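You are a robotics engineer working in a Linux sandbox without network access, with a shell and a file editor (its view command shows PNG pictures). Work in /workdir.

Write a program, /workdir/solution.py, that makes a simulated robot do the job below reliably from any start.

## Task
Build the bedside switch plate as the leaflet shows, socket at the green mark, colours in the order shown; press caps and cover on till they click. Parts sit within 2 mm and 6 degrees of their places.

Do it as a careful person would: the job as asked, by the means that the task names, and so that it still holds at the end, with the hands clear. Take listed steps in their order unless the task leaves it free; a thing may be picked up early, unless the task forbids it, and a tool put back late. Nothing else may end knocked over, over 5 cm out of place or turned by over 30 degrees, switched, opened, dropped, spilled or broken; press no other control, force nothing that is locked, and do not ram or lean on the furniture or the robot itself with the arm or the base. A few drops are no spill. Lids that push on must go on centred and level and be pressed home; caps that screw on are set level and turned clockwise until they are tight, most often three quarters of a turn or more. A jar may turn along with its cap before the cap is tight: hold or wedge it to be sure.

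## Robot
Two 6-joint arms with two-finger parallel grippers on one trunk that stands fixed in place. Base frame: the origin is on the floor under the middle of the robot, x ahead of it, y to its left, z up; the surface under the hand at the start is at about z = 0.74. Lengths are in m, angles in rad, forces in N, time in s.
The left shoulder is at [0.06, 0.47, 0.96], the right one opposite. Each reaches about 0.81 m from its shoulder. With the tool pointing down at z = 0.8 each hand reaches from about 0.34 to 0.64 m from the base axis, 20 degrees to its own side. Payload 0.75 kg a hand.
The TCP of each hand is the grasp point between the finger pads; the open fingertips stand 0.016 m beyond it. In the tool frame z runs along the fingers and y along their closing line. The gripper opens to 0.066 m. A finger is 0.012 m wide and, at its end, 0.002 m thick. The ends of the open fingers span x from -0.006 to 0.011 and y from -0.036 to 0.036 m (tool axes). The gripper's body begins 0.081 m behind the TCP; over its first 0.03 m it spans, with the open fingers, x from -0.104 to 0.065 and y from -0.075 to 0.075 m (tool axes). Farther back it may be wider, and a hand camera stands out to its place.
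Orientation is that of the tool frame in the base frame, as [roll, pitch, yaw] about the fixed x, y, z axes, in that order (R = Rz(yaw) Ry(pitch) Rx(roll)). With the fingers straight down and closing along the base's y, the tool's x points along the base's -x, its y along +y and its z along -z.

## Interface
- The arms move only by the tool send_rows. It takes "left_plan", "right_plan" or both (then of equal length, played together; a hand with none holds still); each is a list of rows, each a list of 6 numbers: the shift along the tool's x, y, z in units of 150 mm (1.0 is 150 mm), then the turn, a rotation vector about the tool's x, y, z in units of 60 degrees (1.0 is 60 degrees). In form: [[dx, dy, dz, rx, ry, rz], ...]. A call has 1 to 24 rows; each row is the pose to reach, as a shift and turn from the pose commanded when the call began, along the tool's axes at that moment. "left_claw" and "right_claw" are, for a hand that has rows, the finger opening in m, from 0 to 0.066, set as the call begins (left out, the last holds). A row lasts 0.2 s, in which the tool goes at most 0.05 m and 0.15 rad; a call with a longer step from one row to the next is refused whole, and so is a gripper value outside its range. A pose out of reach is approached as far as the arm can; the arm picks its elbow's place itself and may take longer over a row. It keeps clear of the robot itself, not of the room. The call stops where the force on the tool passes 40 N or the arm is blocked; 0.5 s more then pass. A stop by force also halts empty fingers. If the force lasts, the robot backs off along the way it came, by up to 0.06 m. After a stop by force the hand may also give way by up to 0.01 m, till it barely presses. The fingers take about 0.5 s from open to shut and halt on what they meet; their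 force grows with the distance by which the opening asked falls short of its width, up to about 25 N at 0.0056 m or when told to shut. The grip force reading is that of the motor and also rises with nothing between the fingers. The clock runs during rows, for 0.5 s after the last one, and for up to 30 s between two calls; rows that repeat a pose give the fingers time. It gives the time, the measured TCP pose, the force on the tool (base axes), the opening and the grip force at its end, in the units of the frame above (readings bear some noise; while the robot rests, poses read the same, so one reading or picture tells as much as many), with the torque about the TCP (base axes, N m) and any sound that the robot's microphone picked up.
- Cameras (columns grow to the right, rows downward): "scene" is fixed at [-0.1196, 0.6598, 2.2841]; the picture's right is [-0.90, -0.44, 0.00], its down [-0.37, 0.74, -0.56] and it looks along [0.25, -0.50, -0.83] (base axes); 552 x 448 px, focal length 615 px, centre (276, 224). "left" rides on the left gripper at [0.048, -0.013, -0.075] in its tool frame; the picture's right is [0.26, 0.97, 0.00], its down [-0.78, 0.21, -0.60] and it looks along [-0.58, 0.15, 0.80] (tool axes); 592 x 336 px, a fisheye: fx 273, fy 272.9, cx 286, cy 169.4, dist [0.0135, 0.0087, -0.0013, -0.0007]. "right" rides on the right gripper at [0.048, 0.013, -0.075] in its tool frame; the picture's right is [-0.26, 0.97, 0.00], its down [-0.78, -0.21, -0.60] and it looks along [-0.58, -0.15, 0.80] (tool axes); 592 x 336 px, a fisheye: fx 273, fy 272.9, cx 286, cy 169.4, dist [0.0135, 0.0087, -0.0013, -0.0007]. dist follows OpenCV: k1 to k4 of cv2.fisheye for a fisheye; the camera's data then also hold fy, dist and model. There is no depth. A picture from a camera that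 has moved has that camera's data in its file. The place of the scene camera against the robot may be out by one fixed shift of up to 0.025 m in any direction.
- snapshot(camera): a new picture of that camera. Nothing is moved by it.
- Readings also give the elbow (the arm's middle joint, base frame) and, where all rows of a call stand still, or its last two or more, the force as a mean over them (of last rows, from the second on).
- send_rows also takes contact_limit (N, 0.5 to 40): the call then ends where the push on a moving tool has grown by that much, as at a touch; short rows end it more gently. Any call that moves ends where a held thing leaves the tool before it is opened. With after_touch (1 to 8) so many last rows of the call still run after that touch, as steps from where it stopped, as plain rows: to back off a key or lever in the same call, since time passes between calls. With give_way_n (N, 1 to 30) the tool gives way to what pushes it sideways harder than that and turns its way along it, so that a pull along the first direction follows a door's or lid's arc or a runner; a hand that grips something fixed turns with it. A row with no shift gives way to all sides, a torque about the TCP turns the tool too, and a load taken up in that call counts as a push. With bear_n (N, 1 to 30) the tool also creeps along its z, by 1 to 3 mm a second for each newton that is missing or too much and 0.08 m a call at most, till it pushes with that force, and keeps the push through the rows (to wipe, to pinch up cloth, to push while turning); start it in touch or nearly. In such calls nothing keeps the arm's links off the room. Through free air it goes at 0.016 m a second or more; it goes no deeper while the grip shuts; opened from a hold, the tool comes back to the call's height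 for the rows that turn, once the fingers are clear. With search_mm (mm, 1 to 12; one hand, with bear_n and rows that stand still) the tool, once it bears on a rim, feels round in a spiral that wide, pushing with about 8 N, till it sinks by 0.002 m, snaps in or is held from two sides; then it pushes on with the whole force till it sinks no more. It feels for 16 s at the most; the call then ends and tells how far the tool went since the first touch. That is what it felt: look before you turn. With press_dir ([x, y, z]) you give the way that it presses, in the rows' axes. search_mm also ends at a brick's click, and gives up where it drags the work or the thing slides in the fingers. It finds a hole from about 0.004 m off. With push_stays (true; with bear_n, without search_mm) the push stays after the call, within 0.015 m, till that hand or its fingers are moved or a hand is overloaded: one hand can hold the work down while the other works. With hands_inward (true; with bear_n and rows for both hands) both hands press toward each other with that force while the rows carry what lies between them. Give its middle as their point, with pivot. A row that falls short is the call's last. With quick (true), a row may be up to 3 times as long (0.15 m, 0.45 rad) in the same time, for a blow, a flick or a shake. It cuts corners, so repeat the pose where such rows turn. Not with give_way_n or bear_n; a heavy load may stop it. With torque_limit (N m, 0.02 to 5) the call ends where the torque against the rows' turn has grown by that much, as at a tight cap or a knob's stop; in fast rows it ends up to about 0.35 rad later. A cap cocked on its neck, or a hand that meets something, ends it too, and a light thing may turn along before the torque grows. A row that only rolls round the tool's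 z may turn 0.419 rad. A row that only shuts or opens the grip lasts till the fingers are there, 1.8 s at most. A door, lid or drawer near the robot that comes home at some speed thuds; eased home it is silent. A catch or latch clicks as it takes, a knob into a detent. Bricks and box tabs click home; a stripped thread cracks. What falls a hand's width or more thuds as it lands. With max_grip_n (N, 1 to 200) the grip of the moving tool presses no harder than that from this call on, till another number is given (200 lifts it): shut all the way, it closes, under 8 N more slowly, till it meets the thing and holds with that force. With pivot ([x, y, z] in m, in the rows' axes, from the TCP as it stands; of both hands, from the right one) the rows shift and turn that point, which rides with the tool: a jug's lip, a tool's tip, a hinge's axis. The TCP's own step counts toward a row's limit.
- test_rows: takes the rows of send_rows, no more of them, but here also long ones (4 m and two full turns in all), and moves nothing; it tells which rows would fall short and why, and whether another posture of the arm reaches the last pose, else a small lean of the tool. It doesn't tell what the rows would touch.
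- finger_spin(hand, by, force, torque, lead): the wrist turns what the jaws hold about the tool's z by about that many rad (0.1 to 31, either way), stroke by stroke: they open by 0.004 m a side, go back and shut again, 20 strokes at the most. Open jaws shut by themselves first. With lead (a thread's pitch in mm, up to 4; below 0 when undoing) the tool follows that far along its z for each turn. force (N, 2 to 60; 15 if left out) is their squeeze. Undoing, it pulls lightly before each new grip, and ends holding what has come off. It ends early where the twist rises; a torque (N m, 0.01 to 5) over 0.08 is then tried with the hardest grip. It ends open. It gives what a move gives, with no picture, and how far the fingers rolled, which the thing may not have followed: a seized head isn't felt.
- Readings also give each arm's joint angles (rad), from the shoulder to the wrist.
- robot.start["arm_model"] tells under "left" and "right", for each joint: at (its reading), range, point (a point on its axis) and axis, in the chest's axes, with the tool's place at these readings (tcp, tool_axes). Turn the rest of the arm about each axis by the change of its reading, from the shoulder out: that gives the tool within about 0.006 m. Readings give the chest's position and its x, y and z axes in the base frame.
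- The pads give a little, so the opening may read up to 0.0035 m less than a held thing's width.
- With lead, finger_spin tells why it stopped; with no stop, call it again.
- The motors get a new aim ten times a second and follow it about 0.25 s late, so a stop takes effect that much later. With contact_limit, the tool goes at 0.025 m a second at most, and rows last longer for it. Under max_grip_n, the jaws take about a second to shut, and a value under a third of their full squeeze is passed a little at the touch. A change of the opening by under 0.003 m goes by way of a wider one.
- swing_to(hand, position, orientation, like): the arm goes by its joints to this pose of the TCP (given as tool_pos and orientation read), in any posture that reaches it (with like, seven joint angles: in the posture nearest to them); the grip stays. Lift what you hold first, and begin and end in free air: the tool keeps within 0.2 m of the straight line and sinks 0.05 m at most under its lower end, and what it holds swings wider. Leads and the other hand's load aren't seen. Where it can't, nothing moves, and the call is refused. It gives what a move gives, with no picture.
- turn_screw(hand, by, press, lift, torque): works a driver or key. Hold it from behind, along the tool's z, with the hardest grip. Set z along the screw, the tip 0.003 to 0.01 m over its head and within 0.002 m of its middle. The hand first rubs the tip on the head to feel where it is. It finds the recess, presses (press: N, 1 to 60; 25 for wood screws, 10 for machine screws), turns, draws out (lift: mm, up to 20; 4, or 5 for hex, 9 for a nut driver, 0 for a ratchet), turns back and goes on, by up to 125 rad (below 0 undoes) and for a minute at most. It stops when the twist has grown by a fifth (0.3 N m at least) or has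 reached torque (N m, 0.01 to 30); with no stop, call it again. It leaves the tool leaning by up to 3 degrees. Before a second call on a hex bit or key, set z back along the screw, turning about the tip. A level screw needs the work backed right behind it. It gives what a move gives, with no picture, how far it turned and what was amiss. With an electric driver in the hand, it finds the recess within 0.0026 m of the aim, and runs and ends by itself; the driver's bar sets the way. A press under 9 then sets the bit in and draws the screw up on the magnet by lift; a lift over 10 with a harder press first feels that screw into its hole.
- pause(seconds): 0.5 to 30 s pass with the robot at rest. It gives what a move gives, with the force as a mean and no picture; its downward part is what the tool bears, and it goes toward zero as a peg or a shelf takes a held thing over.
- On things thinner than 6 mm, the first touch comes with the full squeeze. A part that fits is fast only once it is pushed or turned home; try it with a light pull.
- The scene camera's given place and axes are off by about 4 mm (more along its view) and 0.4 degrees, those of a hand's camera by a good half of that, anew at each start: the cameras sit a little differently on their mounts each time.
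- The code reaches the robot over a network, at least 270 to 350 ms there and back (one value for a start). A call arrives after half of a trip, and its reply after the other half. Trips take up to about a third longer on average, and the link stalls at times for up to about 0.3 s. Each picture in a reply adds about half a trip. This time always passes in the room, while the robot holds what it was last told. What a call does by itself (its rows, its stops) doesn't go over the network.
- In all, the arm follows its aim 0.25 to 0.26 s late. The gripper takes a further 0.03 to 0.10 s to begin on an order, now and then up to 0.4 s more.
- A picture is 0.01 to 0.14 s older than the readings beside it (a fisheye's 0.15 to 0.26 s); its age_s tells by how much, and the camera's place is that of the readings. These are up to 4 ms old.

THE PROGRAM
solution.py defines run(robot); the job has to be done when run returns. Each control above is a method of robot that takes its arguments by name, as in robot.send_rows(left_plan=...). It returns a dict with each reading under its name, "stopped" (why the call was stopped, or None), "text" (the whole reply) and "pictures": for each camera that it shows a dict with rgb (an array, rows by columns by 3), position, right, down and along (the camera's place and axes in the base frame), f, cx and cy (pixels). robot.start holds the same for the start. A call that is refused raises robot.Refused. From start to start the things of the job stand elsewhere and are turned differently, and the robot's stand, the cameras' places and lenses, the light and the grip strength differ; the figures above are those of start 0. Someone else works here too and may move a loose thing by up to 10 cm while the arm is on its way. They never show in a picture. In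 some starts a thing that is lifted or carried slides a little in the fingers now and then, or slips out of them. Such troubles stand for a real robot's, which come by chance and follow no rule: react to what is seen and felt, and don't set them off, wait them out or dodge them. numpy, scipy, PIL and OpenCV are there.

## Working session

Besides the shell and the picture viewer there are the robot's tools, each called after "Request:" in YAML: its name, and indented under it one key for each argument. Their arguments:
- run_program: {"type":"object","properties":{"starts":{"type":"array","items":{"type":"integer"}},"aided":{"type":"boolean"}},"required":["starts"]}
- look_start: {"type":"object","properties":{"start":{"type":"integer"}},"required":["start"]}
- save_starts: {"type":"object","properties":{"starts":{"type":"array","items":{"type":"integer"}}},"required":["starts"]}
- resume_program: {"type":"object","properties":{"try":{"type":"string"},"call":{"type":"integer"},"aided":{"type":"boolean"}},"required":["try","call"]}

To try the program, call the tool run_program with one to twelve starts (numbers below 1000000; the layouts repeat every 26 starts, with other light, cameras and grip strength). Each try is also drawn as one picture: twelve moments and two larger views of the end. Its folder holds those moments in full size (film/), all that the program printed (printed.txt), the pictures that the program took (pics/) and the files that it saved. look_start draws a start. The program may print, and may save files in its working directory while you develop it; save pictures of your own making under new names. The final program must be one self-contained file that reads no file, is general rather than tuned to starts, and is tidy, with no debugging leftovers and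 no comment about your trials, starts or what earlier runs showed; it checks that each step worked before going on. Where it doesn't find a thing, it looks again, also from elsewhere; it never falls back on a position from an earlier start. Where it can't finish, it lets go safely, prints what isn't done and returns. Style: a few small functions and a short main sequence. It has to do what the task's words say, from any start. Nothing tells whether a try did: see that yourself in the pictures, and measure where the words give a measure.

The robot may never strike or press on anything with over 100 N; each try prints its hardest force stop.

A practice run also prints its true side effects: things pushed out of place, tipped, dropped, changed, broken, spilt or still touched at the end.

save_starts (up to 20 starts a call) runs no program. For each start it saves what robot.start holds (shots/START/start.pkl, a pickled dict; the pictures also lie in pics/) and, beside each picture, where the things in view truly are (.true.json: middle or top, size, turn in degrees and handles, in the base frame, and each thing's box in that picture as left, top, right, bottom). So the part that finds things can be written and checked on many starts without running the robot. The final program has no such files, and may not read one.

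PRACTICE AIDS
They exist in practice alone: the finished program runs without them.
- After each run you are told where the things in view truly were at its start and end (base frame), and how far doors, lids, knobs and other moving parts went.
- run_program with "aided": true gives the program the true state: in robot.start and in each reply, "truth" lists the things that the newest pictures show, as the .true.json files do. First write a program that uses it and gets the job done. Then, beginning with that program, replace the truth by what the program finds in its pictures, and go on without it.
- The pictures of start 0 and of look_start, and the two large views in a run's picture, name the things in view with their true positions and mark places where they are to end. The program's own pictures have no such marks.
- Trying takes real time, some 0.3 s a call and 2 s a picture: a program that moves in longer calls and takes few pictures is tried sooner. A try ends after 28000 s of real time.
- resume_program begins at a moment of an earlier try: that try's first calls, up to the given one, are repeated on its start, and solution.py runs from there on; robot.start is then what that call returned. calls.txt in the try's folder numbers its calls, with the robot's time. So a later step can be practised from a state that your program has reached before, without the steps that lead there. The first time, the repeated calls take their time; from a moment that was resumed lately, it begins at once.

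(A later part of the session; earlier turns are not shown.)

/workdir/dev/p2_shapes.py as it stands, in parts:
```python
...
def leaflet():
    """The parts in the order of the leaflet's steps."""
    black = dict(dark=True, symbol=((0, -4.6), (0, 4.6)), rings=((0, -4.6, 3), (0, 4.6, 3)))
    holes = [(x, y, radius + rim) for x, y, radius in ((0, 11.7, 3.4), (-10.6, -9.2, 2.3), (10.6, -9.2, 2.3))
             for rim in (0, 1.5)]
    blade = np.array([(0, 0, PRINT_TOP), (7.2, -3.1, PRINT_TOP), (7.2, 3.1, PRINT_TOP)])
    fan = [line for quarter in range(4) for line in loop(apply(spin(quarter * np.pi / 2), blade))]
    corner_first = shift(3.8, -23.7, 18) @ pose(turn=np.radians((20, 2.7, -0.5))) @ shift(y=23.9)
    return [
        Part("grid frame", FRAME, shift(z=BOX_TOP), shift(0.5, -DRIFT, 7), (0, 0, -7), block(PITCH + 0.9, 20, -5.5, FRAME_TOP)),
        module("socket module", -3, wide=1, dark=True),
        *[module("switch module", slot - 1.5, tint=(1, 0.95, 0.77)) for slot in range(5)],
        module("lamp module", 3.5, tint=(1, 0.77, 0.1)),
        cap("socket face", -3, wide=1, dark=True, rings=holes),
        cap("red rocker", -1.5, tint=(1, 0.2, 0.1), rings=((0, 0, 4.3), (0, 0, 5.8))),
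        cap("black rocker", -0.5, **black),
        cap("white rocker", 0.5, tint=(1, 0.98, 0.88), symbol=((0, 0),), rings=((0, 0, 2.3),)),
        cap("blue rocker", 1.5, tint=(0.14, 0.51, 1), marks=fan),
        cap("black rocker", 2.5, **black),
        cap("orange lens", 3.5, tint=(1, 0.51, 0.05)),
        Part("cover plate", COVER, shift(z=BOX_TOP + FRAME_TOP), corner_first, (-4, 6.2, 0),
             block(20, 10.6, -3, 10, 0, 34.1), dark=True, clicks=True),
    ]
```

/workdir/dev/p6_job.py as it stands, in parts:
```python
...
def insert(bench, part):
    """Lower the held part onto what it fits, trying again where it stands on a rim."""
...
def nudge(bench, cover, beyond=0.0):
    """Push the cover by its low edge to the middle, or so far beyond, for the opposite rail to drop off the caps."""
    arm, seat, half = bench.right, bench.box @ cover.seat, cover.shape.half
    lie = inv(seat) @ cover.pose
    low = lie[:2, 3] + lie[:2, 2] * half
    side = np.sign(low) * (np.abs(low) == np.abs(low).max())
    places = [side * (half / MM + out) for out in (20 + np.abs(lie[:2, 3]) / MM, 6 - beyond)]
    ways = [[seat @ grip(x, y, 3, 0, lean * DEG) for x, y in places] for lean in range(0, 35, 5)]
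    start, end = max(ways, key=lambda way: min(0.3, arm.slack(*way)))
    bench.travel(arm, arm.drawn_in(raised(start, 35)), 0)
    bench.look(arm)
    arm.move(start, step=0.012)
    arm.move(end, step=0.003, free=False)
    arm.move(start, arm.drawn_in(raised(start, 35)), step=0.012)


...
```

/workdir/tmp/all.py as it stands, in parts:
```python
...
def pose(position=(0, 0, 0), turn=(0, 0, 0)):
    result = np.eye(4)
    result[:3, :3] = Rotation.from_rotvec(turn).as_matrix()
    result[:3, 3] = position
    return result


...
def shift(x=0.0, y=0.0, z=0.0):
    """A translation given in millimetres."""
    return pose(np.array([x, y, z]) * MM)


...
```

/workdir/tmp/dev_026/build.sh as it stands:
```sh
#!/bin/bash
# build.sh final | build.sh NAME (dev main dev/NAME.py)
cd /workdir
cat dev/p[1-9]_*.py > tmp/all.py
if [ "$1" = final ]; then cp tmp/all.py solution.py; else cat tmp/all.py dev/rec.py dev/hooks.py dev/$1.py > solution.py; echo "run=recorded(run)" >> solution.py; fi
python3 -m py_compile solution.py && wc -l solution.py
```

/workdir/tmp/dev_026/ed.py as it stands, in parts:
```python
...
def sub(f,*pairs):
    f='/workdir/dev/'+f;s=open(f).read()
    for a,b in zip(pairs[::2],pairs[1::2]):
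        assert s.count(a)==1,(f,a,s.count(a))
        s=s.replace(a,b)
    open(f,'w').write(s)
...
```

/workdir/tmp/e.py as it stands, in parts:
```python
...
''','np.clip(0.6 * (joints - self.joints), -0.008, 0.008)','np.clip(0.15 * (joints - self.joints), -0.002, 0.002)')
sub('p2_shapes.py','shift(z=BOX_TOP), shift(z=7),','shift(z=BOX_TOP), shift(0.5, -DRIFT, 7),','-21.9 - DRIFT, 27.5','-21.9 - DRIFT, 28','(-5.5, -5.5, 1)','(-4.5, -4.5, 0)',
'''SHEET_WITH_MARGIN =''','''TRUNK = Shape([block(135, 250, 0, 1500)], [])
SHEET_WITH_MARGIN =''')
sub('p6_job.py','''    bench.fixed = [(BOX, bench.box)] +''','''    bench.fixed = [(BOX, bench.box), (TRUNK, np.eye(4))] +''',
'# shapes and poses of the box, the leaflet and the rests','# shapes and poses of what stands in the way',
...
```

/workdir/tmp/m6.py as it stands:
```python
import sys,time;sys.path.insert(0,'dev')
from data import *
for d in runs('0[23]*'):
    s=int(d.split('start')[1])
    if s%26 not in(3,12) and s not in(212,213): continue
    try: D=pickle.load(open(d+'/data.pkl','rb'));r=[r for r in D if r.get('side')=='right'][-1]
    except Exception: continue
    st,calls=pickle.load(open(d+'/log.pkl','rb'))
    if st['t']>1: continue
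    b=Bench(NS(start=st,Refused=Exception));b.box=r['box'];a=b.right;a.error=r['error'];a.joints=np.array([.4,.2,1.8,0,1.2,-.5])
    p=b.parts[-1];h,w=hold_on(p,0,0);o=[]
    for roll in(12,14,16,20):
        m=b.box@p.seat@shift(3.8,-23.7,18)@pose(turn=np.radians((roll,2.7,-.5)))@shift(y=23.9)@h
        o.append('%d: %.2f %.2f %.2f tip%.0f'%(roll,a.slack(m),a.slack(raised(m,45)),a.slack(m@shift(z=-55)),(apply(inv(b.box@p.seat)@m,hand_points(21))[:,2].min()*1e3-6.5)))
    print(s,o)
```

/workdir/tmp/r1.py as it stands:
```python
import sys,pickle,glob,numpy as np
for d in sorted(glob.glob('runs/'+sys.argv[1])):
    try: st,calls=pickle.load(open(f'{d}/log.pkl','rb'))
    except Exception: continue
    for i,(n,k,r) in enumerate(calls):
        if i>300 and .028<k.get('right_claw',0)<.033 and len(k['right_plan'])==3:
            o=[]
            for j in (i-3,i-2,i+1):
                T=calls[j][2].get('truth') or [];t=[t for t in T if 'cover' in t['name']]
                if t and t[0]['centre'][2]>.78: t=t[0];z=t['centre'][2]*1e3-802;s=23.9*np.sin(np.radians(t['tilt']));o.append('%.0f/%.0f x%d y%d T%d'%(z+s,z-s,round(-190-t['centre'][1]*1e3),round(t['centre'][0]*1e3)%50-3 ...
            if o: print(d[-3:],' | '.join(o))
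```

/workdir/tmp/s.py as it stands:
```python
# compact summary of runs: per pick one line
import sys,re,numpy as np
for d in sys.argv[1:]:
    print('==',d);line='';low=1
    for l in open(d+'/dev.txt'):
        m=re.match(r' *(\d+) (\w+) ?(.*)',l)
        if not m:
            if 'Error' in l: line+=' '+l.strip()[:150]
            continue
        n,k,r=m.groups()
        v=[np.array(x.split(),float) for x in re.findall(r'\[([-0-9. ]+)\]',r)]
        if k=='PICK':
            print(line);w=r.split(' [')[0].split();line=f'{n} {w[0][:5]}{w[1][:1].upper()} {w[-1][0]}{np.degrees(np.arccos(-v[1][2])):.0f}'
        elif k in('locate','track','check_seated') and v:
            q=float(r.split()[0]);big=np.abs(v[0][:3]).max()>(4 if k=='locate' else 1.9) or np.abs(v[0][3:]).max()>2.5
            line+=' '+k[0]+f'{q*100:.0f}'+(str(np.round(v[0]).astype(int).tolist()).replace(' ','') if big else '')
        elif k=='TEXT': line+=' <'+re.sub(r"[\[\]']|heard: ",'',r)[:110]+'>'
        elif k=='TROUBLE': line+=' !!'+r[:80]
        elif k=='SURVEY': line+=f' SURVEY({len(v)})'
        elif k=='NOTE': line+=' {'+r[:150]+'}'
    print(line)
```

```bash
cd /workdir && sed -i 's/p=b.parts\[-1\];/p=b.parts[-1];p.pose=np.eye(4);/' tmp/m6.py; export SRC=tmp/all.py OMP_NUM_THREADS=1; timeout 550 python3 tmp/m6.py | head -20
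```

```text
90 ['12: 0.78 0.72 0.79 tip18', '14: 0.83 0.77 0.85 tip20', '16: 0.87 0.82 0.90 tip21', '20: 0.96 0.91 1.00 tip24']
107 ['12: 0.78 0.72 0.78 tip18', '14: 0.82 0.76 0.84 tip20', '16: 0.87 0.81 0.89 tip21', '20: 0.95 0.90 1.00 tip24']
90 ['12: 0.80 0.74 0.80 tip18', '14: 0.84 0.79 0.86 tip20', '16: 0.89 0.83 0.91 tip21', '20: 0.97 0.92 1.01 tip24']
107 ['12: 0.81 0.75 0.81 tip18', '14: 0.85 0.80 0.87 tip20', '16: 0.90 0.84 0.92 tip21', '20: 0.98 0.93 1.02 tip24']
116 ['12: 0.80 0.74 0.81 tip18', '14: 0.85 0.79 0.86 tip20', '16: 0.89 0.83 0.92 tip21', '20: 0.97 0.92 1.02 tip24']
133 ['12: 0.80 0.74 0.81 tip18', '14: 0.85 0.79 0.86 tip20', '16: 0.89 0.84 0.92 tip21', '20: 0.98 0.92 1.02 tip24']
29 ['12: 0.77 0.70 0.77 tip18', '14: 0.81 0.75 0.83 tip20', '16: 0.86 0.80 0.88 tip21', '20: 0.94 0.89 0.99 tip24']
159 ['12: 0.80 0.73 0.80 tip18', '14: 0.84 0.78 0.86 tip20', '16: 0.89 0.83 0.91 tip21', '20: 0.97 0.92 1.01 tip24']
211 ['12: 0.80 0.74 0.80 tip18', '14: 0.84 0.79 0.86 tip20', '16: 0.89 0.83 0.91 tip21', '20: 0.97 0.92 1.01 tip24']
212 ['12: 1.03 0.98 1.03 tip18', '14: 1.07 1.02 1.08 tip20', '16: 1.11 1.06 1.12 tip21', '20: 1.14 1.13 1.20 tip24']
213 ['12: 1.03 0.98 1.03 tip18', '14: 1.07 1.02 1.08 tip20', '16: 1.10 1.06 1.12 tip21', '20: 1.15 1.13 1.21 tip24']
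220 ['12: 0.81 0.75 0.81 tip18', '14: 0.85 0.80 0.87 tip20', '16: 0.90 0.84 0.92 tip21', '20: 0.98 0.93 1.02 tip24']
```

```bash
cd /workdir && python3 - <<'E'
import sys,re;sys.path.insert(0,'dev')
from ed import *
sub('p2_shapes.py','shift(3.8, -23.7, 18) @ pose(turn=np.radians((20, 2.7, -0.5)))','shift(3.8, -23.7, 17) @ pose(turn=np.radians((14, 2.7, -0.5)))','(-4, 6.2, 0)','(-4.3, 6.2, 0)')
sub('p6_job.py','6 - beyond)]','np.array([6, 4.5]) - beyond)]')
E
dev/build.sh m3; echo 3 9 | P=1 timeout 560 xargs -P2 -n1 python3 tmp/dry.py 2>&1 | cut -c1-200 | head -40
```

```text
1466 solution.py
9 56s cl39@10 16 r0 l52 r0 r8 l0 r0 l0 r0 l0 r0 l25 r0 r35 r0 r0 r12 r0 r12 r0 r0 r0 r0 []
9 PLAN socket module left lean52 s4 yaw-90 [359 -42] room 4 25 slack 0.09 0.10
9 PLAN switch module left lean0 s0 yaw0 [367 -10] room 29 22 slack 0.83 0.56
9 PLAN switch module left lean0 s0 yaw180 [367 -10] room 40 22 slack 1.16 0.52
9 PLAN switch module left lean0 s0 yaw-90 [359 -10] room 37 34 slack 1.11 0.57
9 PLAN switch module left lean25 s-2 yaw-90 [375 -18] room 70 40 slack 0.46 0.79
9 PLAN lamp module right lean35 s-4 yaw-90 [375 -18] room 0 36 slack 0.42 0.95
3 98s cl53@1 16 r0 l30 l52 r12 r25 r4 l25 r0 l20 r0 l20 r0 l20 r0 l20 r0 r12 r0 r0 r0 r16 r0 r0 r0 []
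3 PLAN socket module left lean52 s9 yaw-90 [409 -42] room 0 26 slack 0.15 0.50
3 PLAN lamp module left lean30 s-3 yaw180 [393 110] room 6 17 slack 0.40 0.70
3 PLAN socket module left lean52 s9 yaw-90 [409 -42] room 1 26 slack 0.15 0.50
3 PLAN switch module right lean25 s-2 yaw0 [409 -42] room 7 8 slack 0.51 0.93
3 PLAN switch module left lean25 s-2 yaw-90 [409 -42] room 25 37 slack 0.62 0.48
3 PLAN switch module left lean20 s-2 yaw-90 [401 -34] room 15 36 slack 0.84 0.51
3 PLAN switch module left lean20 s-2 yaw-90 [401 -34] room 10 36 slack 0.73 0.51
3 PLAN switch module left lean20 s-2 yaw-90 [401 -34] room 43 36 slack 1.02 0.51
3 PLAN lamp module left lean20 s-2 yaw-90 [401 -34] room 12 36 slack 0.92 0.51
```

Request:
run_program:
  starts: [234,235,237,238,243,244,245,246,248,255,258,259]
  aided: true

```text
start 234: the program ran to its end; ended at 1122 s after 558 calls; force stops 0; side effects: none; picture: runs/035_start234/film.png
truly, at the start (base frame, m): grid frame middle [0.321, -0.034, 0.754], turned -89.0 degrees; wide socket module middle [0.576, -0.003, 0.757], turned -110.0 degrees; pilot lamp module middle [0.507, -0.001, 0.757], turned -91.0 degrees; switch module middle [0.486, 0.063, 0.757], turned -85.0 degrees; switch module middle [0.423, 0.041, 0.757], turned -85.0 degrees; switch module middle [0.435, 0.176, 0.757], turned -83.0 degrees; switch module middle [0.366, 0.131, 0.757], turned -49.0 degrees; switch module middle [0.511, 0.136, 0.757], turned -89.0 degrees; socket face middle [0.488, -0.482, 0.746], turned -101.0 degrees; orange lens middle [0.42, -0.453, 0.746], turned -91.0 degrees; red rocker middle [0.407, -0.535, 0.746], turned -84.0 degrees; black rocker middle [0.488, -0.427, 0.746], turned -97.0 degrees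; white rocker middle [0.263, -0.499, 0.746], turned -116.0 degrees; blue rocker middle [0.536, -0.553, 0.746], turned -100.0 degrees; black rocker middle [0.428, -0.372, 0.746], turned -124.0 degrees; cover plate middle [0.324, -0.332, 0.757], turned -92.0 degrees
truly, at the end (base frame, m): grid frame middle [0.485, -0.19, 0.794], turned -90.0 degrees; wide socket module middle [0.486, -0.124, 0.79], turned -90.0 degrees; pilot lamp module middle [0.485, -0.267, 0.79], turned -90.0 degrees; switch module middle [0.485, -0.245, 0.79], turned -90.0 degrees; switch module middle [0.486, -0.157, 0.79], turned -90.0 degrees; switch module middle [0.485, -0.223, 0.79], turned -90.0 degrees; switch module middle [0.486, -0.2, 0.79], turned -90.0 degrees; switch module middle [0.486, -0.178, 0.79], turned -90.0 degrees; socket face middle [0.486, -0.124, 0.805], turned -90.0 degrees; orange lens middle [0.485, -0.267, 0.805], turned -90.0 degrees; red rocker middle [0.486, -0.157, 0.805], turned -90.0 degrees; black rocker middle [0.486, -0.178, 0.805], turned -90.0 degrees; white rocker middle [0.486, -0.2, 0.805], turned -90.0 degrees; blue rocker middle [0.485, -0.223, 0.805], turned -90.0 degrees; black rocker middle [0.485, -0.245, 0.805], turned -90.0 degrees; cover plate middle [0.485, -0.19, 0.802], turned -90.0 degrees

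start 235: the program ran to its end; ended at 1128 s after 549 calls; force stops 0; side effects: none; picture: runs/035_start235/film.png
truly, at the start (base frame, m): grid frame middle [0.286, -0.048, 0.754], turned -90.0 degrees; wide socket module middle [0.635, 0.041, 0.757], turned -108.0 degrees; pilot lamp module middle [0.546, 0.045, 0.757], turned -122.0 degrees; switch module middle [0.423, -0.013, 0.757], turned -72.0 degrees; switch module middle [0.466, 0.081, 0.757], turned -94.0 degrees; switch module middle [0.403, 0.099, 0.757], turned -95.0 degrees; switch module middle [0.435, 0.174, 0.757], turned -99.0 degrees; switch module middle [0.508, 0.19, 0.757], turned -88.0 degrees; socket face middle [0.522, -0.464, 0.746], turned -73.0 degrees; orange lens middle [0.428, -0.46, 0.746], turned -81.0 degrees; red rocker middle [0.44, -0.552, 0.746], turned -78.0 degrees; black rocker middle [0.513, -0.404, 0.746], turned -80.0 degrees; white rocker middle [0.373, -0.519, 0.746], turned -90.0 degrees; blue rocker middle [0.546, -0.545, 0.746], turned -83.0 degrees; black rocker middle [0.437, -0.364, 0.746], turned -92.0 degrees; cover plate middle [0.315, -0.326, 0.757], turned -99.0 degrees
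truly, at the end (base frame, m): grid frame middle [0.485, -0.19, 0.794], turned -90.0 degrees; pilot lamp module middle [0.484, -0.267, 0.79], turned -90.0 degrees; switch module middle [0.485, -0.2, 0.79], turned -90.0 degrees; switch module middle [0.484, -0.245, 0.79], turned -90.0 degrees; switch module middle [0.484, -0.156, 0.79], turned -90.0 degrees; switch module middle [0.484, -0.178, 0.79], turned -90.0 degrees; switch module middle [0.484, -0.222, 0.79], turned -90.0 degrees; socket face middle [0.484, -0.123, 0.805], turned -90.0 degrees; orange lens middle [0.484, -0.267, 0.805], turned -90.0 degrees; red rocker middle [0.484, -0.156, 0.805], turned -91.0 degrees; black rocker middle [0.484, -0.245, 0.805], turned -90.0 degrees; white rocker middle [0.485, -0.2, 0.805], turned -90.0 degrees; blue rocker middle [0.484, -0.222, 0.805], turned -90.0 degrees; black rocker middle [0.484, -0.178, 0.805], turned -90.0 degrees; cover plate middle [0.485, -0.19, 0.802], turned -90.0 degrees; blue dispenser pump head middle [0.405, 0.32, 0.896], slid to -0.0 (shut 0.0, open 0.011)
truly, parts that move: blue dispenser pump head slides from 0 (shut) to 11 (open) mm: -0 at the start, -0 to -0 on the way, -0 at the end

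start 237: the program ran to its end; ended at 1120 s after 535 calls; force stops 0; side effects: none; picture: runs/035_start237/film.png
truly, at the start (base frame, m): grid frame middle [0.348, -0.03, 0.754], turned -83.0 degrees; wide socket module middle [0.647, 0.037, 0.757], turned -100.0 degrees; pilot lamp module middle [0.566, 0.025, 0.757], turned -66.0 degrees; switch module middle [0.473, 0.023, 0.757], turned -97.0 degrees; switch module middle [0.575, 0.09, 0.757], turned -104.0 degrees; switch module middle [0.491, 0.117, 0.757], turned -64.0 degrees; switch module middle [0.419, 0.164, 0.757], turned -90.0 degrees; switch module middle [0.541, 0.182, 0.757], turned -88.0 degrees; socket face middle [0.551, -0.466, 0.746], turned -67.0 degrees; orange lens middle [0.449, -0.444, 0.746], turned -81.0 degrees; red rocker middle [0.417, -0.543, 0.746], turned -86.0 degrees; black rocker middle [0.563, -0.372, 0.746], turned -86.0 degrees; white rocker middle [0.333, -0.483, 0.746], turned -83.0 degrees; blue rocker middle [0.516, -0.572, 0.746], turned -110.0 degrees; black rocker middle [0.449, -0.403, 0.746], turned -90.0 degrees; cover plate middle [0.34, -0.329, 0.757], turned -93.0 degrees
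truly, at the end (base frame, m): grid frame middle [0.536, -0.189, 0.794], turned -90.0 degrees; wide socket module middle [0.536, -0.123, 0.79], turned -90.0 degrees; pilot lamp module middle [0.536, -0.267, 0.79], turned -90.0 degrees; switch module middle [0.536, -0.222, 0.79], turned -90.0 degrees; switch module middle [0.536, -0.245, 0.79], turned -90.0 degrees; socket face middle [0.536, -0.123, 0.805], turned -90.0 degrees; orange lens middle [0.536, -0.267, 0.805], turned -90.0 degrees; red rocker middle [0.536, -0.156, 0.805], turned -90.0 degrees; black rocker middle [0.536, -0.178, 0.805], turned -89.0 degrees; white rocker middle [0.536, -0.2, 0.805], turned -90.0 degrees; blue rocker middle [0.536, -0.222, 0.805], turned -90.0 degrees; black rocker middle [0.536, -0.245, 0.805], turned -90.0 degrees; cover plate middle [0.535, -0.19, 0.802], turned -90.0 degrees; blue dispenser pump head middle [0.455, 0.32, 0.896], slid to -0.0 (shut 0.0, open 0.011); blue dispenser pump middle [0.455, 0.325, 0.811], turned -90.0 degrees; brass thumb nut middle [0.345, 0.32, 0.747], turned 90.0 degrees
truly, parts that move: blue dispenser pump head slides from 0 (shut) to 11 (open) mm: -0 at the start, -0 to -0 on the way, -0 at the end

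start 238: the program ran to its end; ended at 921 s after 474 calls; force stops 8, the hardest at 40 N; side effects: none; picture: runs/035_start238/film.png
truly, at the start (base frame, m): grid frame middle [0.286, -0.027, 0.754], turned -92.0 degrees; wide socket module middle [0.518, 0.069, 0.757], turned -88.0 degrees; pilot lamp module middle [0.511, -0.002, 0.757], turned -89.0 degrees; switch module middle [0.432, 0.012, 0.757], turned -70.0 degrees; switch module middle [0.387, 0.068, 0.757], turned -96.0 degrees; switch module middle [0.45, 0.107, 0.757], turned -95.0 degrees; switch module middle [0.385, 0.165, 0.757], turned -54.0 degrees; switch module middle [0.625, 0.033, 0.757], turned -64.0 degrees; socket face middle [0.528, -0.485, 0.746], turned -90.0 degrees; orange lens middle [0.435, -0.437, 0.746], turned -63.0 degrees; red rocker middle [0.432, -0.489, 0.746], turned -90.0 degrees; black rocker middle [0.495, -0.376, 0.746], turned -111.0 degrees; white rocker middle [0.3, -0.489, 0.746], turned -88.0 degrees; blue rocker middle [0.446, -0.552, 0.746], turned -104.0 degrees; black rocker middle [0.433, -0.354, 0.746], turned -94.0 degrees; cover plate middle [0.318, -0.312, 0.757], turned -97.0 degrees
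truly, at the end (base frame, m): grid frame middle [0.486, -0.19, 0.794], turned -90.0 degrees; wide socket module middle [0.485, -0.123, 0.79], turned -90.0 degrees; pilot lamp module middle [0.486, -0.268, 0.79], turned -90.0 degrees; switch module middle [0.486, -0.223, 0.79], turned -90.0 degrees; switch module middle [0.486, -0.245, 0.79], turned -90.0 degrees; switch module middle [0.486, -0.201, 0.79], turned -90.0 degrees; switch module middle [0.486, -0.178, 0.79], turned -90.0 degrees; switch module middle [0.485, -0.156, 0.79], turned -90.0 degrees; socket face middle [0.485, -0.123, 0.805], turned -90.0 degrees; orange lens middle [0.435, -0.437, 0.746], turned -63.0 degrees; red rocker middle [0.485, -0.156, 0.805], turned -90.0 degrees; black rocker middle [0.486, -0.178, 0.805], turned -90.0 degrees; white rocker middle [0.486, -0.201, 0.805], turned -90.0 degrees; blue rocker middle [0.43, -0.615, 0.746], turned -78.0 degrees; black rocker middle [0.433, -0.354, 0.746], turned -94.0 degrees; cover plate middle [0.318, -0.312, 0.757], turned -97.0 degrees
Not fitted: blue rocker, black rocker, orange lens, cover plate (the right arm stopped: stopped in row 7 (right hand): the force on the tool passed its limit at 40 N (the readings are from after the stop); the commanded pose is now the measured one).

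start 243: the program ran to its end; ended at 6 s after 4 calls; force stops 0; side effects: none; picture: runs/035_start243/film.png
truly, at the start (base frame, m): grid frame middle [0.302, -0.027, 0.754], turned -83.0 degrees; wide socket module middle [0.627, -0.011, 0.757], turned -116.0 degrees; pilot lamp module middle [0.547, -0.009, 0.757], turned -83.0 degrees; switch module middle [0.424, -0.003, 0.757], turned -85.0 degrees; switch module middle [0.424, 0.076, 0.757], turned -66.0 degrees; switch module middle [0.432, 0.168, 0.757], turned -121.0 degrees; switch module middle [0.311, 0.147, 0.757], turned -74.0 degrees; switch module middle [0.63, 0.14, 0.757], turned -102.0 degrees; socket face middle [0.515, -0.473, 0.746], turned -67.0 degrees; orange lens middle [0.405, -0.465, 0.746], turned -79.0 degrees; red rocker middle [0.449, -0.562, 0.746], turned -76.0 degrees; black rocker middle [0.542, -0.409, 0.746], turned -95.0 degrees; white rocker middle [0.27, -0.496, 0.746], turned -92.0 degrees; blue rocker middle [0.382, -0.529, 0.746], turned -120.0 degrees; black rocker middle [0.437, -0.361, 0.746], turned -103.0 degrees; cover plate middle [0.308, -0.321, 0.757], turned -88.0 degrees
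truly, at the end (base frame, m): grid frame middle [0.302, -0.027, 0.754], turned -83.0 degrees; wide socket module middle [0.627, -0.011, 0.757], turned -116.0 degrees; pilot lamp module middle [0.547, -0.009, 0.757], turned -83.0 degrees; switch module middle [0.424, -0.003, 0.757], turned -85.0 degrees; switch module middle [0.424, 0.076, 0.757], turned -66.0 degrees; switch module middle [0.432, 0.168, 0.757], turned -121.0 degrees; switch module middle [0.311, 0.147, 0.757], turned -74.0 degrees; switch module middle [0.63, 0.14, 0.757], turned -102.0 degrees; socket face middle [0.515, -0.473, 0.746], turned -67.0 degrees; orange lens middle [0.405, -0.465, 0.746], turned -79.0 degrees; red rocker middle [0.449, -0.562, 0.746], turned -76.0 degrees; black rocker middle [0.542, -0.409, 0.746], turned -95.0 degrees; white rocker middle [0.27, -0.496, 0.746], turned -92.0 degrees; blue rocker middle [0.382, -0.529, 0.746], turned -120.0 degrees; black rocker middle [0.437, -0.361, 0.746], turned -103.0 degrees; cover plate middle [0.308, -0.321, 0.757], turned -88.0 degrees
Not fitted: grid frame, socket module, switch module, switch module, switch module, switch module, switch module, lamp module, socket face, red rocker, black rocker, white rocker, blue rocker, black rocker, orange lens, cover plate (the left arm stopped: stopped in row 9 (left hand): the arm was blocked; the commanded pose is now the measured one).

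start 244: the program ran to its end; ended at 1052 s after 531 calls; force stops 0; side effects: none; picture: runs/035_start244/film.png
truly, at the start (base frame, m): grid frame middle [0.306, -0.079, 0.754], turned -80.0 degrees; wide socket module middle [0.524, 0.079, 0.757], turned -96.0 degrees; pilot lamp module middle [0.456, 0.057, 0.757], turned -101.0 degrees; switch module middle [0.443, 0.008, 0.757], turned -78.0 degrees; switch module middle [0.37, 0.075, 0.757], turned -111.0 degrees; switch module middle [0.303, 0.071, 0.757], turned -94.0 degrees; switch module middle [0.419, 0.193, 0.757], turned -92.0 degrees; switch module middle [0.61, 0.043, 0.757], turned -120.0 degrees; socket face middle [0.5, -0.458, 0.746], turned -98.0 degrees; orange lens middle [0.427, -0.433, 0.746], turned -83.0 degrees; red rocker middle [0.413, -0.496, 0.746], turned -119.0 degrees; black rocker middle [0.504, -0.368, 0.746], turned -98.0 degrees; white rocker middle [0.323, -0.505, 0.746], turned -90.0 degrees; blue rocker middle [0.597, -0.567, 0.746], turned -84.0 degrees; black rocker middle [0.406, -0.39, 0.746], turned -89.0 degrees; cover plate middle [0.302, -0.339, 0.757], turned -87.0 degrees
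truly, at the end (base frame, m): grid frame middle [0.485, -0.19, 0.794], turned -90.0 degrees; pilot lamp module middle [0.486, -0.267, 0.79], turned -90.0 degrees; socket face middle [0.486, -0.123, 0.805], turned -90.0 degrees; orange lens middle [0.486, -0.267, 0.805], turned -90.0 degrees; red rocker middle [0.486, -0.156, 0.805], turned -90.0 degrees; black rocker middle [0.486, -0.245, 0.805], turned -90.0 degrees; white rocker middle [0.486, -0.201, 0.805], turned -90.0 degrees; blue rocker middle [0.486, -0.223, 0.805], turned -90.0 degrees; black rocker middle [0.486, -0.179, 0.805], turned -90.0 degrees; cover plate middle [0.485, -0.19, 0.802], turned -90.0 degrees; blue dispenser pump head middle [0.405, 0.32, 0.896], slid to -0.0 (shut 0.0, open 0.011); blue dispenser pump middle [0.405, 0.325, 0.811], turned -90.0 degrees; brass thumb nut middle [0.295, 0.32, 0.747], turned 90.0 degrees; frame rest middle [0.302, -0.339, 0.746], turned -87.0 degrees; brass thumb nut middle [0.295, 0.39, 0.747], turned 90.0 degrees; black dispenser pump head middle [0.475, 0.32, 0.896], slid to -0.0 (shut 0.0, open 0.011)
truly, parts that move: blue dispenser pump head slides from 0 (shut) to 11 (open) mm: -0 at the start, -0 to -0 on the way, -0 at the end; black dispenser pump head slides from 0 (shut) to 11 (open) mm: -0 at the start, -0 to -0 on the way, -0 at the end

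start 245: the program ran to its end; ended at 1068 s after 528 calls; force stops 0; side effects: none; picture: runs/035_start245/film.png
truly, at the start (base frame, m): grid frame middle [0.313, -0.082, 0.754], turned -81.0 degrees; wide socket module middle [0.579, 0.041, 0.757], turned -84.0 degrees; pilot lamp module middle [0.501, -0.018, 0.757], turned -83.0 degrees; switch module middle [0.43, -0.005, 0.757], turned -88.0 degrees; switch module middle [0.485, 0.065, 0.757], turned -75.0 degrees; switch module middle [0.444, 0.156, 0.757], turned -72.0 degrees; switch module middle [0.366, 0.14, 0.757], turned -114.0 degrees; switch module middle [0.641, 0.119, 0.757], turned -57.0 degrees; socket face middle [0.58, -0.495, 0.746], turned -110.0 degrees; orange lens middle [0.486, -0.449, 0.746], turned -53.0 degrees; red rocker middle [0.402, -0.532, 0.746], turned -86.0 degrees; black rocker middle [0.529, -0.388, 0.746], turned -61.0 degrees; white rocker middle [0.262, -0.512, 0.746], turned -86.0 degrees; blue rocker middle [0.492, -0.537, 0.746], turned -103.0 degrees; black rocker middle [0.417, -0.398, 0.746], turned -122.0 degrees; cover plate middle [0.322, -0.353, 0.757], turned -90.0 degrees
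truly, at the end (base frame, m): grid frame middle [0.485, -0.19, 0.794], turned -90.0 degrees; wide socket module middle [0.486, -0.124, 0.79], turned -90.0 degrees; pilot lamp module middle [0.486, -0.267, 0.79], turned -90.0 degrees; switch module middle [0.486, -0.2, 0.79], turned -90.0 degrees; switch module middle [0.486, -0.245, 0.79], turned -90.0 degrees; switch module middle [0.486, -0.223, 0.79], turned -90.0 degrees; switch module middle [0.486, -0.178, 0.79], turned -90.0 degrees; switch module middle [0.486, -0.157, 0.79], turned -90.0 degrees; socket face middle [0.486, -0.124, 0.805], turned -90.0 degrees; orange lens middle [0.486, -0.267, 0.805], turned -90.0 degrees; red rocker middle [0.486, -0.157, 0.805], turned -90.0 degrees; black rocker middle [0.486, -0.245, 0.805], turned -90.0 degrees; white rocker middle [0.486, -0.2, 0.805], turned -90.0 degrees; blue rocker middle [0.486, -0.223, 0.805], turned -91.0 degrees; black rocker middle [0.486, -0.178, 0.805], turned -90.0 degrees; cover plate middle [0.485, -0.19, 0.802], turned -90.0 degrees
truly, parts that move: blue dispenser pump head slides from 0 (shut) to 11 (open) mm: -0 at the start, -0 to -0 on the way, -0 at the end

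start 246: the program ran to its end; ended at 1874 s after 823 calls; force stops 6, the hardest at 51 N; side effects: none; picture: runs/035_start246/film.png
truly, at the start (base frame, m): grid frame middle [0.357, -0.061, 0.754], turned -78.0 degrees; wide socket module middle [0.552, 0.085, 0.757], turned -76.0 degrees; pilot lamp module middle [0.573, -0.004, 0.757], turned -105.0 degrees; switch module middle [0.474, 0.016, 0.757], turned -99.0 degrees; switch module middle [0.475, 0.077, 0.757], turned -106.0 degrees; switch module middle [0.49, 0.176, 0.757], turned -107.0 degrees; switch module middle [0.317, 0.135, 0.757], turned -62.0 degrees; switch module middle [0.556, 0.164, 0.757], turned -109.0 degrees; socket face middle [0.658, -0.367, 0.746], turned -102.0 degrees; orange lens middle [0.524, -0.464, 0.746], turned -87.0 degrees; red rocker middle [0.434, -0.54, 0.746], turned -98.0 degrees; black rocker middle [0.549, -0.423, 0.746], turned -87.0 degrees; white rocker middle [0.313, -0.494, 0.746], turned -57.0 degrees; blue rocker middle [0.621, -0.469, 0.746], turned -107.0 degrees; black rocker middle [0.477, -0.392, 0.746], turned -112.0 degrees; cover plate middle [0.368, -0.322, 0.757], turned -92.0 degrees
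truly, at the end (base frame, m): grid frame middle [0.535, -0.19, 0.794], turned -90.0 degrees; pilot lamp module middle [0.535, -0.268, 0.79], turned -90.0 degrees; socket face middle [0.535, -0.124, 0.805], turned -90.0 degrees; orange lens middle [0.535, -0.268, 0.805], turned -90.0 degrees; red rocker middle [0.535, -0.158, 0.805], turned -90.0 degrees; black rocker middle [0.535, -0.18, 0.805], turned -90.0 degrees; white rocker middle [0.535, -0.202, 0.805], turned -90.0 degrees; blue rocker middle [0.535, -0.223, 0.805], turned -90.0 degrees; black rocker middle [0.535, -0.246, 0.805], turned -89.0 degrees; cover plate middle [0.596, -0.185, 0.778], turned -90.0 degrees; blue dispenser pump head middle [0.455, 0.32, 0.896], slid to -0.0 (shut 0.0, open 0.011); blue dispenser pump middle [0.455, 0.325, 0.811], turned -90.0 degrees; frame rest middle [0.368, -0.322, 0.746], turned -92.0 degrees; black dispenser pump head middle [0.525, 0.32, 0.896], slid to -0.0 (shut 0.0, open 0.011); black dispenser pump middle [0.525, 0.325, 0.811], turned -90.0 degrees; pump rack middle [0.525, 0.325, 0.798], turned -90.0 degrees
truly, parts that move: blue dispenser pump head slides from 0 (shut) to 11 (open) mm: -0 at the start, -0 to -0 on the way, -0 at the end; black dispenser pump head slides from 0 (shut) to 11 (open) mm: -0 at the start, -0 to -0 on the way, -0 at the end; green dispenser pump head slides from 0 (shut) to 11 (open) mm: -0 at the start, -0 to -0 on the way, -0 at the end
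Not fitted: cover plate (the right arm stopped: stopped in row 4 (right hand): the force on the tool passed its limit at 46 N (the readings are from after the stop); the commanded pose is now the measured one).

start 248: the program ran to its end; ended at 1100 s after 538 calls; force stops 0; side effects: none; picture: runs/035_start248/film.png
truly, at the start (base frame, m): grid frame middle [0.308, -0.034, 0.754], turned -101.0 degrees; wide socket module middle [0.627, 0.075, 0.757], turned -91.0 degrees; pilot lamp module middle [0.596, -0.016, 0.757], turned -76.0 degrees; switch module middle [0.514, 0.061, 0.757], turned -95.0 degrees; switch module middle [0.434, -0.008, 0.757], turned -99.0 degrees; switch module middle [0.413, 0.117, 0.757], turned -70.0 degrees; switch module middle [0.324, 0.151, 0.757], turned -125.0 degrees; switch module middle [0.415, 0.179, 0.757], turned -48.0 degrees; socket face middle [0.517, -0.477, 0.746], turned -89.0 degrees; orange lens middle [0.412, -0.432, 0.746], turned -85.0 degrees; red rocker middle [0.432, -0.514, 0.746], turned -78.0 degrees; black rocker middle [0.492, -0.364, 0.746], turned -79.0 degrees; white rocker middle [0.299, -0.477, 0.746], turned -116.0 degrees; blue rocker middle [0.602, -0.556, 0.746], turned -75.0 degrees; black rocker middle [0.418, -0.369, 0.746], turned -78.0 degrees; cover plate middle [0.304, -0.314, 0.757], turned -94.0 degrees
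truly, at the end (base frame, m): grid frame middle [0.485, -0.19, 0.794], turned -90.0 degrees; wide socket module middle [0.486, -0.123, 0.79], turned -90.0 degrees; pilot lamp module middle [0.485, -0.267, 0.79], turned -90.0 degrees; switch module middle [0.485, -0.245, 0.79], turned -90.0 degrees; switch module middle [0.486, -0.178, 0.79], turned -91.0 degrees; switch module middle [0.485, -0.222, 0.79], turned -90.0 degrees; switch module middle [0.486, -0.156, 0.79], turned -90.0 degrees; switch module middle [0.485, -0.2, 0.79], turned -90.0 degrees; socket face middle [0.486, -0.123, 0.805], turned -90.0 degrees; orange lens middle [0.485, -0.267, 0.805], turned -90.0 degrees; red rocker middle [0.486, -0.156, 0.805], turned -90.0 degrees; black rocker middle [0.486, -0.178, 0.805], turned -90.0 degrees; white rocker middle [0.485, -0.2, 0.805], turned -90.0 degrees; blue rocker middle [0.485, -0.222, 0.805], turned -90.0 degrees; black rocker middle [0.485, -0.245, 0.805], turned -90.0 degrees; cover plate middle [0.485, -0.19, 0.802], turned -90.0 degrees

start 255: the program ran to its end; ended at 1093 s after 536 calls; force stops 0; side effects: none; picture: runs/035_start255/film.png
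truly, at the start (base frame, m): grid frame middle [0.286, -0.035, 0.754], turned -88.0 degrees; wide socket module middle [0.607, -0.005, 0.757], turned -81.0 degrees; pilot lamp module middle [0.46, -0.01, 0.757], turned -76.0 degrees; switch module middle [0.383, -0.004, 0.757], turned -92.0 degrees; switch module middle [0.508, 0.09, 0.757], turned -126.0 degrees; switch module middle [0.388, 0.07, 0.757], turned -73.0 degrees; switch module middle [0.292, 0.137, 0.757], turned -110.0 degrees; switch module middle [0.54, 0.184, 0.757], turned -93.0 degrees; socket face middle [0.526, -0.487, 0.746], turned -99.0 degrees; orange lens middle [0.449, -0.452, 0.746], turned -82.0 degrees; red rocker middle [0.404, -0.527, 0.746], turned -130.0 degrees; black rocker middle [0.551, -0.399, 0.746], turned -74.0 degrees; white rocker middle [0.294, -0.508, 0.746], turned -110.0 degrees; blue rocker middle [0.498, -0.559, 0.746], turned -92.0 degrees; black rocker middle [0.418, -0.392, 0.746], turned -123.0 degrees; cover plate middle [0.311, -0.328, 0.757], turned -89.0 degrees
truly, at the end (base frame, m): grid frame middle [0.485, -0.19, 0.794], turned -90.0 degrees; pilot lamp module middle [0.484, -0.267, 0.79], turned -90.0 degrees; switch module middle [0.485, -0.178, 0.79], turned -91.0 degrees; switch module middle [0.484, -0.2, 0.79], turned -90.0 degrees; switch module middle [0.485, -0.245, 0.79], turned -90.0 degrees; switch module middle [0.484, -0.156, 0.79], turned -90.0 degrees; socket face middle [0.484, -0.123, 0.805], turned -90.0 degrees; orange lens middle [0.484, -0.267, 0.805], turned -90.0 degrees; red rocker middle [0.484, -0.156, 0.805], turned -90.0 degrees; black rocker middle [0.485, -0.245, 0.805], turned -90.0 degrees; white rocker middle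 [0.484, -0.2, 0.805], turned -90.0 degrees; blue rocker middle [0.484, -0.222, 0.805], turned -90.0 degrees; black rocker middle [0.485, -0.178, 0.805], turned -89.0 degrees; cover plate middle [0.485, -0.19, 0.802], turned -90.0 degrees; blue dispenser pump head middle [0.405, 0.32, 0.896], slid to -0.0 (shut 0.0, open 0.011); blue dispenser pump middle [0.405, 0.325, 0.811], turned -90.0 degrees
truly, parts that move: blue dispenser pump head slides from 0 (shut) to 11 (open) mm: -0 at the start, -0 to -0 on the way, -0 at the end; black dispenser pump head slides from 0 (shut) to 11 (open) mm: -0 at the start, -0 to -0 on the way, -0 at the end; green dispenser pump head slides from 0 (shut) to 11 (open) mm: -0 at the start, -0 to -0 on the way, -0 at the end

start 258: the program ran to its end; ended at 1055 s after 529 calls; force stops 0; side effects: none; picture: runs/035_start258/film.png
truly, at the start (base frame, m): grid frame middle [0.304, -0.038, 0.754], turned -93.0 degrees; wide socket module middle [0.6, 0.041, 0.757], turned -83.0 degrees; pilot lamp module middle [0.49, 0.044, 0.757], turned -73.0 degrees; switch module middle [0.421, 0.028, 0.757], turned -92.0 degrees; switch module middle [0.503, 0.096, 0.757], turned -113.0 degrees; switch module middle [0.405, 0.112, 0.757], turned -89.0 degrees; switch module middle [0.286, 0.136, 0.757], turned -66.0 degrees; switch module middle [0.617, 0.131, 0.757], turned -64.0 degrees; socket face middle [0.512, -0.478, 0.746], turned -106.0 degrees; orange lens middle [0.406, -0.457, 0.746], turned -67.0 degrees; red rocker middle [0.425, -0.519, 0.746], turned -79.0 degrees; black rocker middle [0.544, -0.397, 0.746], turned -101.0 degrees; white rocker middle [0.358, -0.515, 0.746], turned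 -98.0 degrees; blue rocker middle [0.445, -0.574, 0.746], turned -95.0 degrees; black rocker middle [0.428, -0.385, 0.746], turned -83.0 degrees; cover plate middle [0.309, -0.313, 0.757], turned -94.0 degrees
truly, at the end (base frame, m): grid frame middle [0.485, -0.19, 0.794], turned -90.0 degrees; wide socket module middle [0.485, -0.123, 0.79], turned -90.0 degrees; pilot lamp module middle [0.484, -0.267, 0.79], turned -90.0 degrees; switch module middle [0.485, -0.178, 0.79], turned -90.0 degrees; switch module middle [0.484, -0.223, 0.79], turned -90.0 degrees; switch module middle [0.484, -0.156, 0.79], turned -90.0 degrees; switch module middle [0.484, -0.245, 0.79], turned -90.0 degrees; switch module middle [0.485, -0.2, 0.79], turned -90.0 degrees; socket face middle [0.485, -0.123, 0.805], turned -90.0 degrees; orange lens middle [0.484, -0.267, 0.805], turned -90.0 degrees; red rocker middle [0.484, -0.156, 0.805], turned -90.0 degrees; black rocker middle [0.484, -0.245, 0.805], turned -90.0 degrees; white rocker middle [0.485, -0.2, 0.805], turned -90.0 degrees; blue rocker middle [0.484, -0.223, 0.805], turned -90.0 degrees; black rocker middle [0.485, -0.178, 0.805], turned -90.0 degrees; cover plate middle [0.485, -0.19, 0.802], turned -90.0 degrees
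truly, parts that move: blue dispenser pump head slides from 0 (shut) to 11 (open) mm: -0 at the start, -0 to -0 on the way, -0 at the end

start 259: the program ran to its end; ended at 1029 s after 509 calls; force stops 0; side effects: none; picture: runs/035_start259/film.png
truly, at the start (base frame, m): grid frame middle [0.292, -0.069, 0.754], turned -86.0 degrees; wide socket module middle [0.589, -0.037, 0.757], turned -85.0 degrees; pilot lamp module middle [0.459, 0.004, 0.757], turned -71.0 degrees; switch module middle [0.393, 0.024, 0.757], turned -99.0 degrees; switch module middle [0.452, 0.081, 0.757], turned -108.0 degrees; switch module middle [0.527, 0.091, 0.757], turned -83.0 degrees; switch module middle [0.308, 0.14, 0.757], turned -58.0 degrees; switch module middle [0.519, 0.181, 0.757], turned -117.0 degrees; socket face middle [0.637, -0.387, 0.746], turned -125.0 degrees; orange lens middle [0.478, -0.465, 0.746], turned -67.0 degrees; red rocker middle [0.405, -0.505, 0.746], turned -105.0 degrees; black rocker middle [0.544, -0.412, 0.746], turned -103.0 degrees; white rocker middle [0.331, -0.492, 0.746], turned -80.0 degrees; blue rocker middle [0.482, -0.534, 0.746], turned -90.0 degrees; black rocker middle [0.454, -0.373, 0.746], turned -88.0 degrees; cover plate middle [0.315, -0.329, 0.757], turned -86.0 degrees
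truly, at the end (base frame, m): grid frame middle [0.485, -0.19, 0.794], turned -90.0 degrees; pilot lamp module middle [0.484, -0.267, 0.79], turned -90.0 degrees; switch module middle [0.484, -0.245, 0.79], turned -90.0 degrees; socket face middle [0.485, -0.123, 0.805], turned -91.0 degrees; orange lens middle [0.484, -0.267, 0.805], turned -90.0 degrees; red rocker middle [0.484, -0.156, 0.805], turned -90.0 degrees; black rocker middle [0.484, -0.245, 0.805], turned -90.0 degrees; white rocker middle [0.485, -0.2, 0.805], turned -90.0 degrees; blue rocker middle [0.484, -0.222, 0.805], turned -90.0 degrees; black rocker middle [0.484, -0.178, 0.805], turned -90.0 degrees; cover plate middle [0.485, -0.19, 0.802], turned -90.0 degrees; blue dispenser pump middle [0.405, 0.325, 0.811], turned -90.0 degrees; brass thumb nut middle [0.295, 0.32, 0.747], turned 90.0 degrees; frame rest middle [0.315, -0.329, 0.746], turned -86.0 degrees; black dispenser pump head middle [0.475, 0.32, 0.896], slid to -0.0 (shut 0.0, open 0.011); brass thumb nut middle [0.295, 0.39, 0.747], turned 90.0 degrees
truly, parts that move: black dispenser pump head slides from 0 (shut) to 11 (open) mm: -0 at the start, -0 to -0 on the way, -0 at the end
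```

```bash
cd /workdir; python3 tmp/s.py runs/035_* | cut -c1-250 | grep -E '==|!!|pop|coverP| l5[0-9] l' | tr -d '\n' | sed 's/== runs\/035_start/\n/g'; echo; python3 tmp/r1.py '035*'
```

```text
234232 switcM l5 !!it is not where it was seen l20[-39,5,0,0,0,-83] {recover} SURVEY(10) SURVEY(11)523 coverP r0 l84 l83 t85 t86 t86 t88 c97 {p9:1:0} <snap> {p13:1:0}
23595 sockeM l50 l62[-4,16,4,0,1,0] l54[4,-5,1,0,1,1] t68[1,-7,2,2,0,-1] t66147 switcM r0 !!it is not where it was seen l21[9,30,0,0,0,-2] {recover} SURVEY(14)522 coverP r0 l82 l84 t84 t86 t86 t86 c89 <snap> {p9:1:0}
23780 switcM l20 !!it is not where it was seen l30[2,31,0,0,0,1] {recover}508 coverP r0 l85 l83 t87 t86 t87 t86 c89 <snap> {p9:1:0}
238114 switcM l50 l73 l73 t83 t81412 blueR r8 l81 l87 !!the fingers did not close on it {recover}421 blueR r8 !!it is not where it was seen l25[-5,-2,0,0,0,12] {recover} <stopped in row 7 (right hand): the force on the tool passed its limit at 40 N (the readings are from after the> !!the right arm stopped: stopped in row 7 (right hand): the forc
243 <stopped in row 9 (left hand): the arm was blocked; the commanded pose is now the measured one> !!the left arm stopped: stopped in row 9 (left hand): the arm was blocked; the com
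24495 sockeM r0 !!it is not where it was seen l34[17,-27,0,0,0,-80] {recover} SURVEY(15)475 orangL r0 l83 l86 t89 t91 t87 t76 <snap> <pop> <snap> {p9:1:0}496 coverP r0 l86 l87 t86 t82 t81 t84 c89 {p9:1:0} <snap> {p13:1:0}
245479 coverP r0 l87[5,-1,2,0,0,0] l87 t81 t84 t84 t79 c81[3,-1,4,1,3,1] c83[2,0,3,2,3,1] c82 {p9:1:0} <snap> {p13:1:0}
246246 switcM r20 !!it is not where it was seen l21[-6,16,0,0,0,-177] {recover} SURVEY(11)527 coverP r0 l82 l81 t81 t82 t84 t82 c68[10,5,4,15,2,1] c74[0,4,3,8,0,0] c66[1,2,5,6,0,0] c70[-13,3,4,6,0,0] c81[9,1,-2,0,0,0] c80[9,1,-1,0,0,0] c81[10,1,-1,0,0,0] !!it does not lie in its place {recover} c82[10,1,-1,0,0,0] c82[10,1,-1,0,0,0] c80[9,655 coverP r54 !!it is not where it was seen l47[-8,4,-2,-16,8,2] {recover} SURVEY(1)670 coverP r28 l60 !!it is not where it was seen l31[0,-2,4,-2,-1,1] {recover} SURVEY(0) SURVEY(1)706 coverP r44 l65[3,12,8,3,-1,0] l59 !!the hand is blocked {recover} SURVEY(0) SURVEY(0) SURVEY(0) SURVEY(1)789 coverP r8 <stopped in row 14 (right hand): the force on the tool passed its limit at 40 N (the readings are from after th> !!the right arm stopped: stopped in row 14 (right hand): the force on the tool pas {recover} <stopped in row 4 (right hand)
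248221 switcM l0 !!it is not where it was seen l34[2,-5,0,0,0,180] {recover} SURVEY(11)511 coverP r0 l86 l84 t86[-2,1,0,0,-1,0] t85 t86 t84 c83 <snap> {p9:1:0}
255132 switcM l25 !!it is not where it was seen l25[34,-6,-2,0,0,-10] {recover} SURVEY(13) SURVEY(14)158 switcM l20 l55 l54 t69 t65509 coverP r0 l86 l79 t80 t77 t77 t77 c96 <snap> {p9:1:0}
258502 coverP r0 l83 l79 t81 t90 t85 t84 c96 <snap> {p9:1:0}
259482 coverP r0 l82 l86 t80 t84 t82 t81 c95 <snap> {p9:1:0}
234 23/11 x2 y-4 T0 | 22/10 x-2 y1 T0 | 1/1 x-2 y1 T0
235 21/9 x2 y-3 T0 | 18/8 x-1 y1 T0 | 1/1 x-2 y-1 T0
237 22/10 x3 y-3 T0 | 19/9 x-1 y1 T0 | 1/1 x0 y0 T0
244 21/9 x2 y-2 T0 | 19/9 x-1 y1 T0 | 1/1 x-2 y2 T0
245 21/9 x1 y-3 T0 | 20/8 x-2 y1 T0 | 1/1 x-2 y1 T0
246 25/15 x0 y0 T1 | 26/16 x-4 y6 T0 | 18/4 x-5 y12 T0
248 21/9 x2 y-5 T0 | 20/8 x-1 y0 T0 | 1/1 x0 y0 T0
255 21/9 x2 y-1 T0 | 19/9 x-1 y1 T0 | 1/1 x0 y0 T0
258 22/10 x3 y-3 T0 | 19/9 x0 y1 T0 | 1/1 x0 y0 T0
259 23/11 x2 y-2 T0 | 21/9 x-1 y1 T0 | 1/1 x0 y0 T0
```

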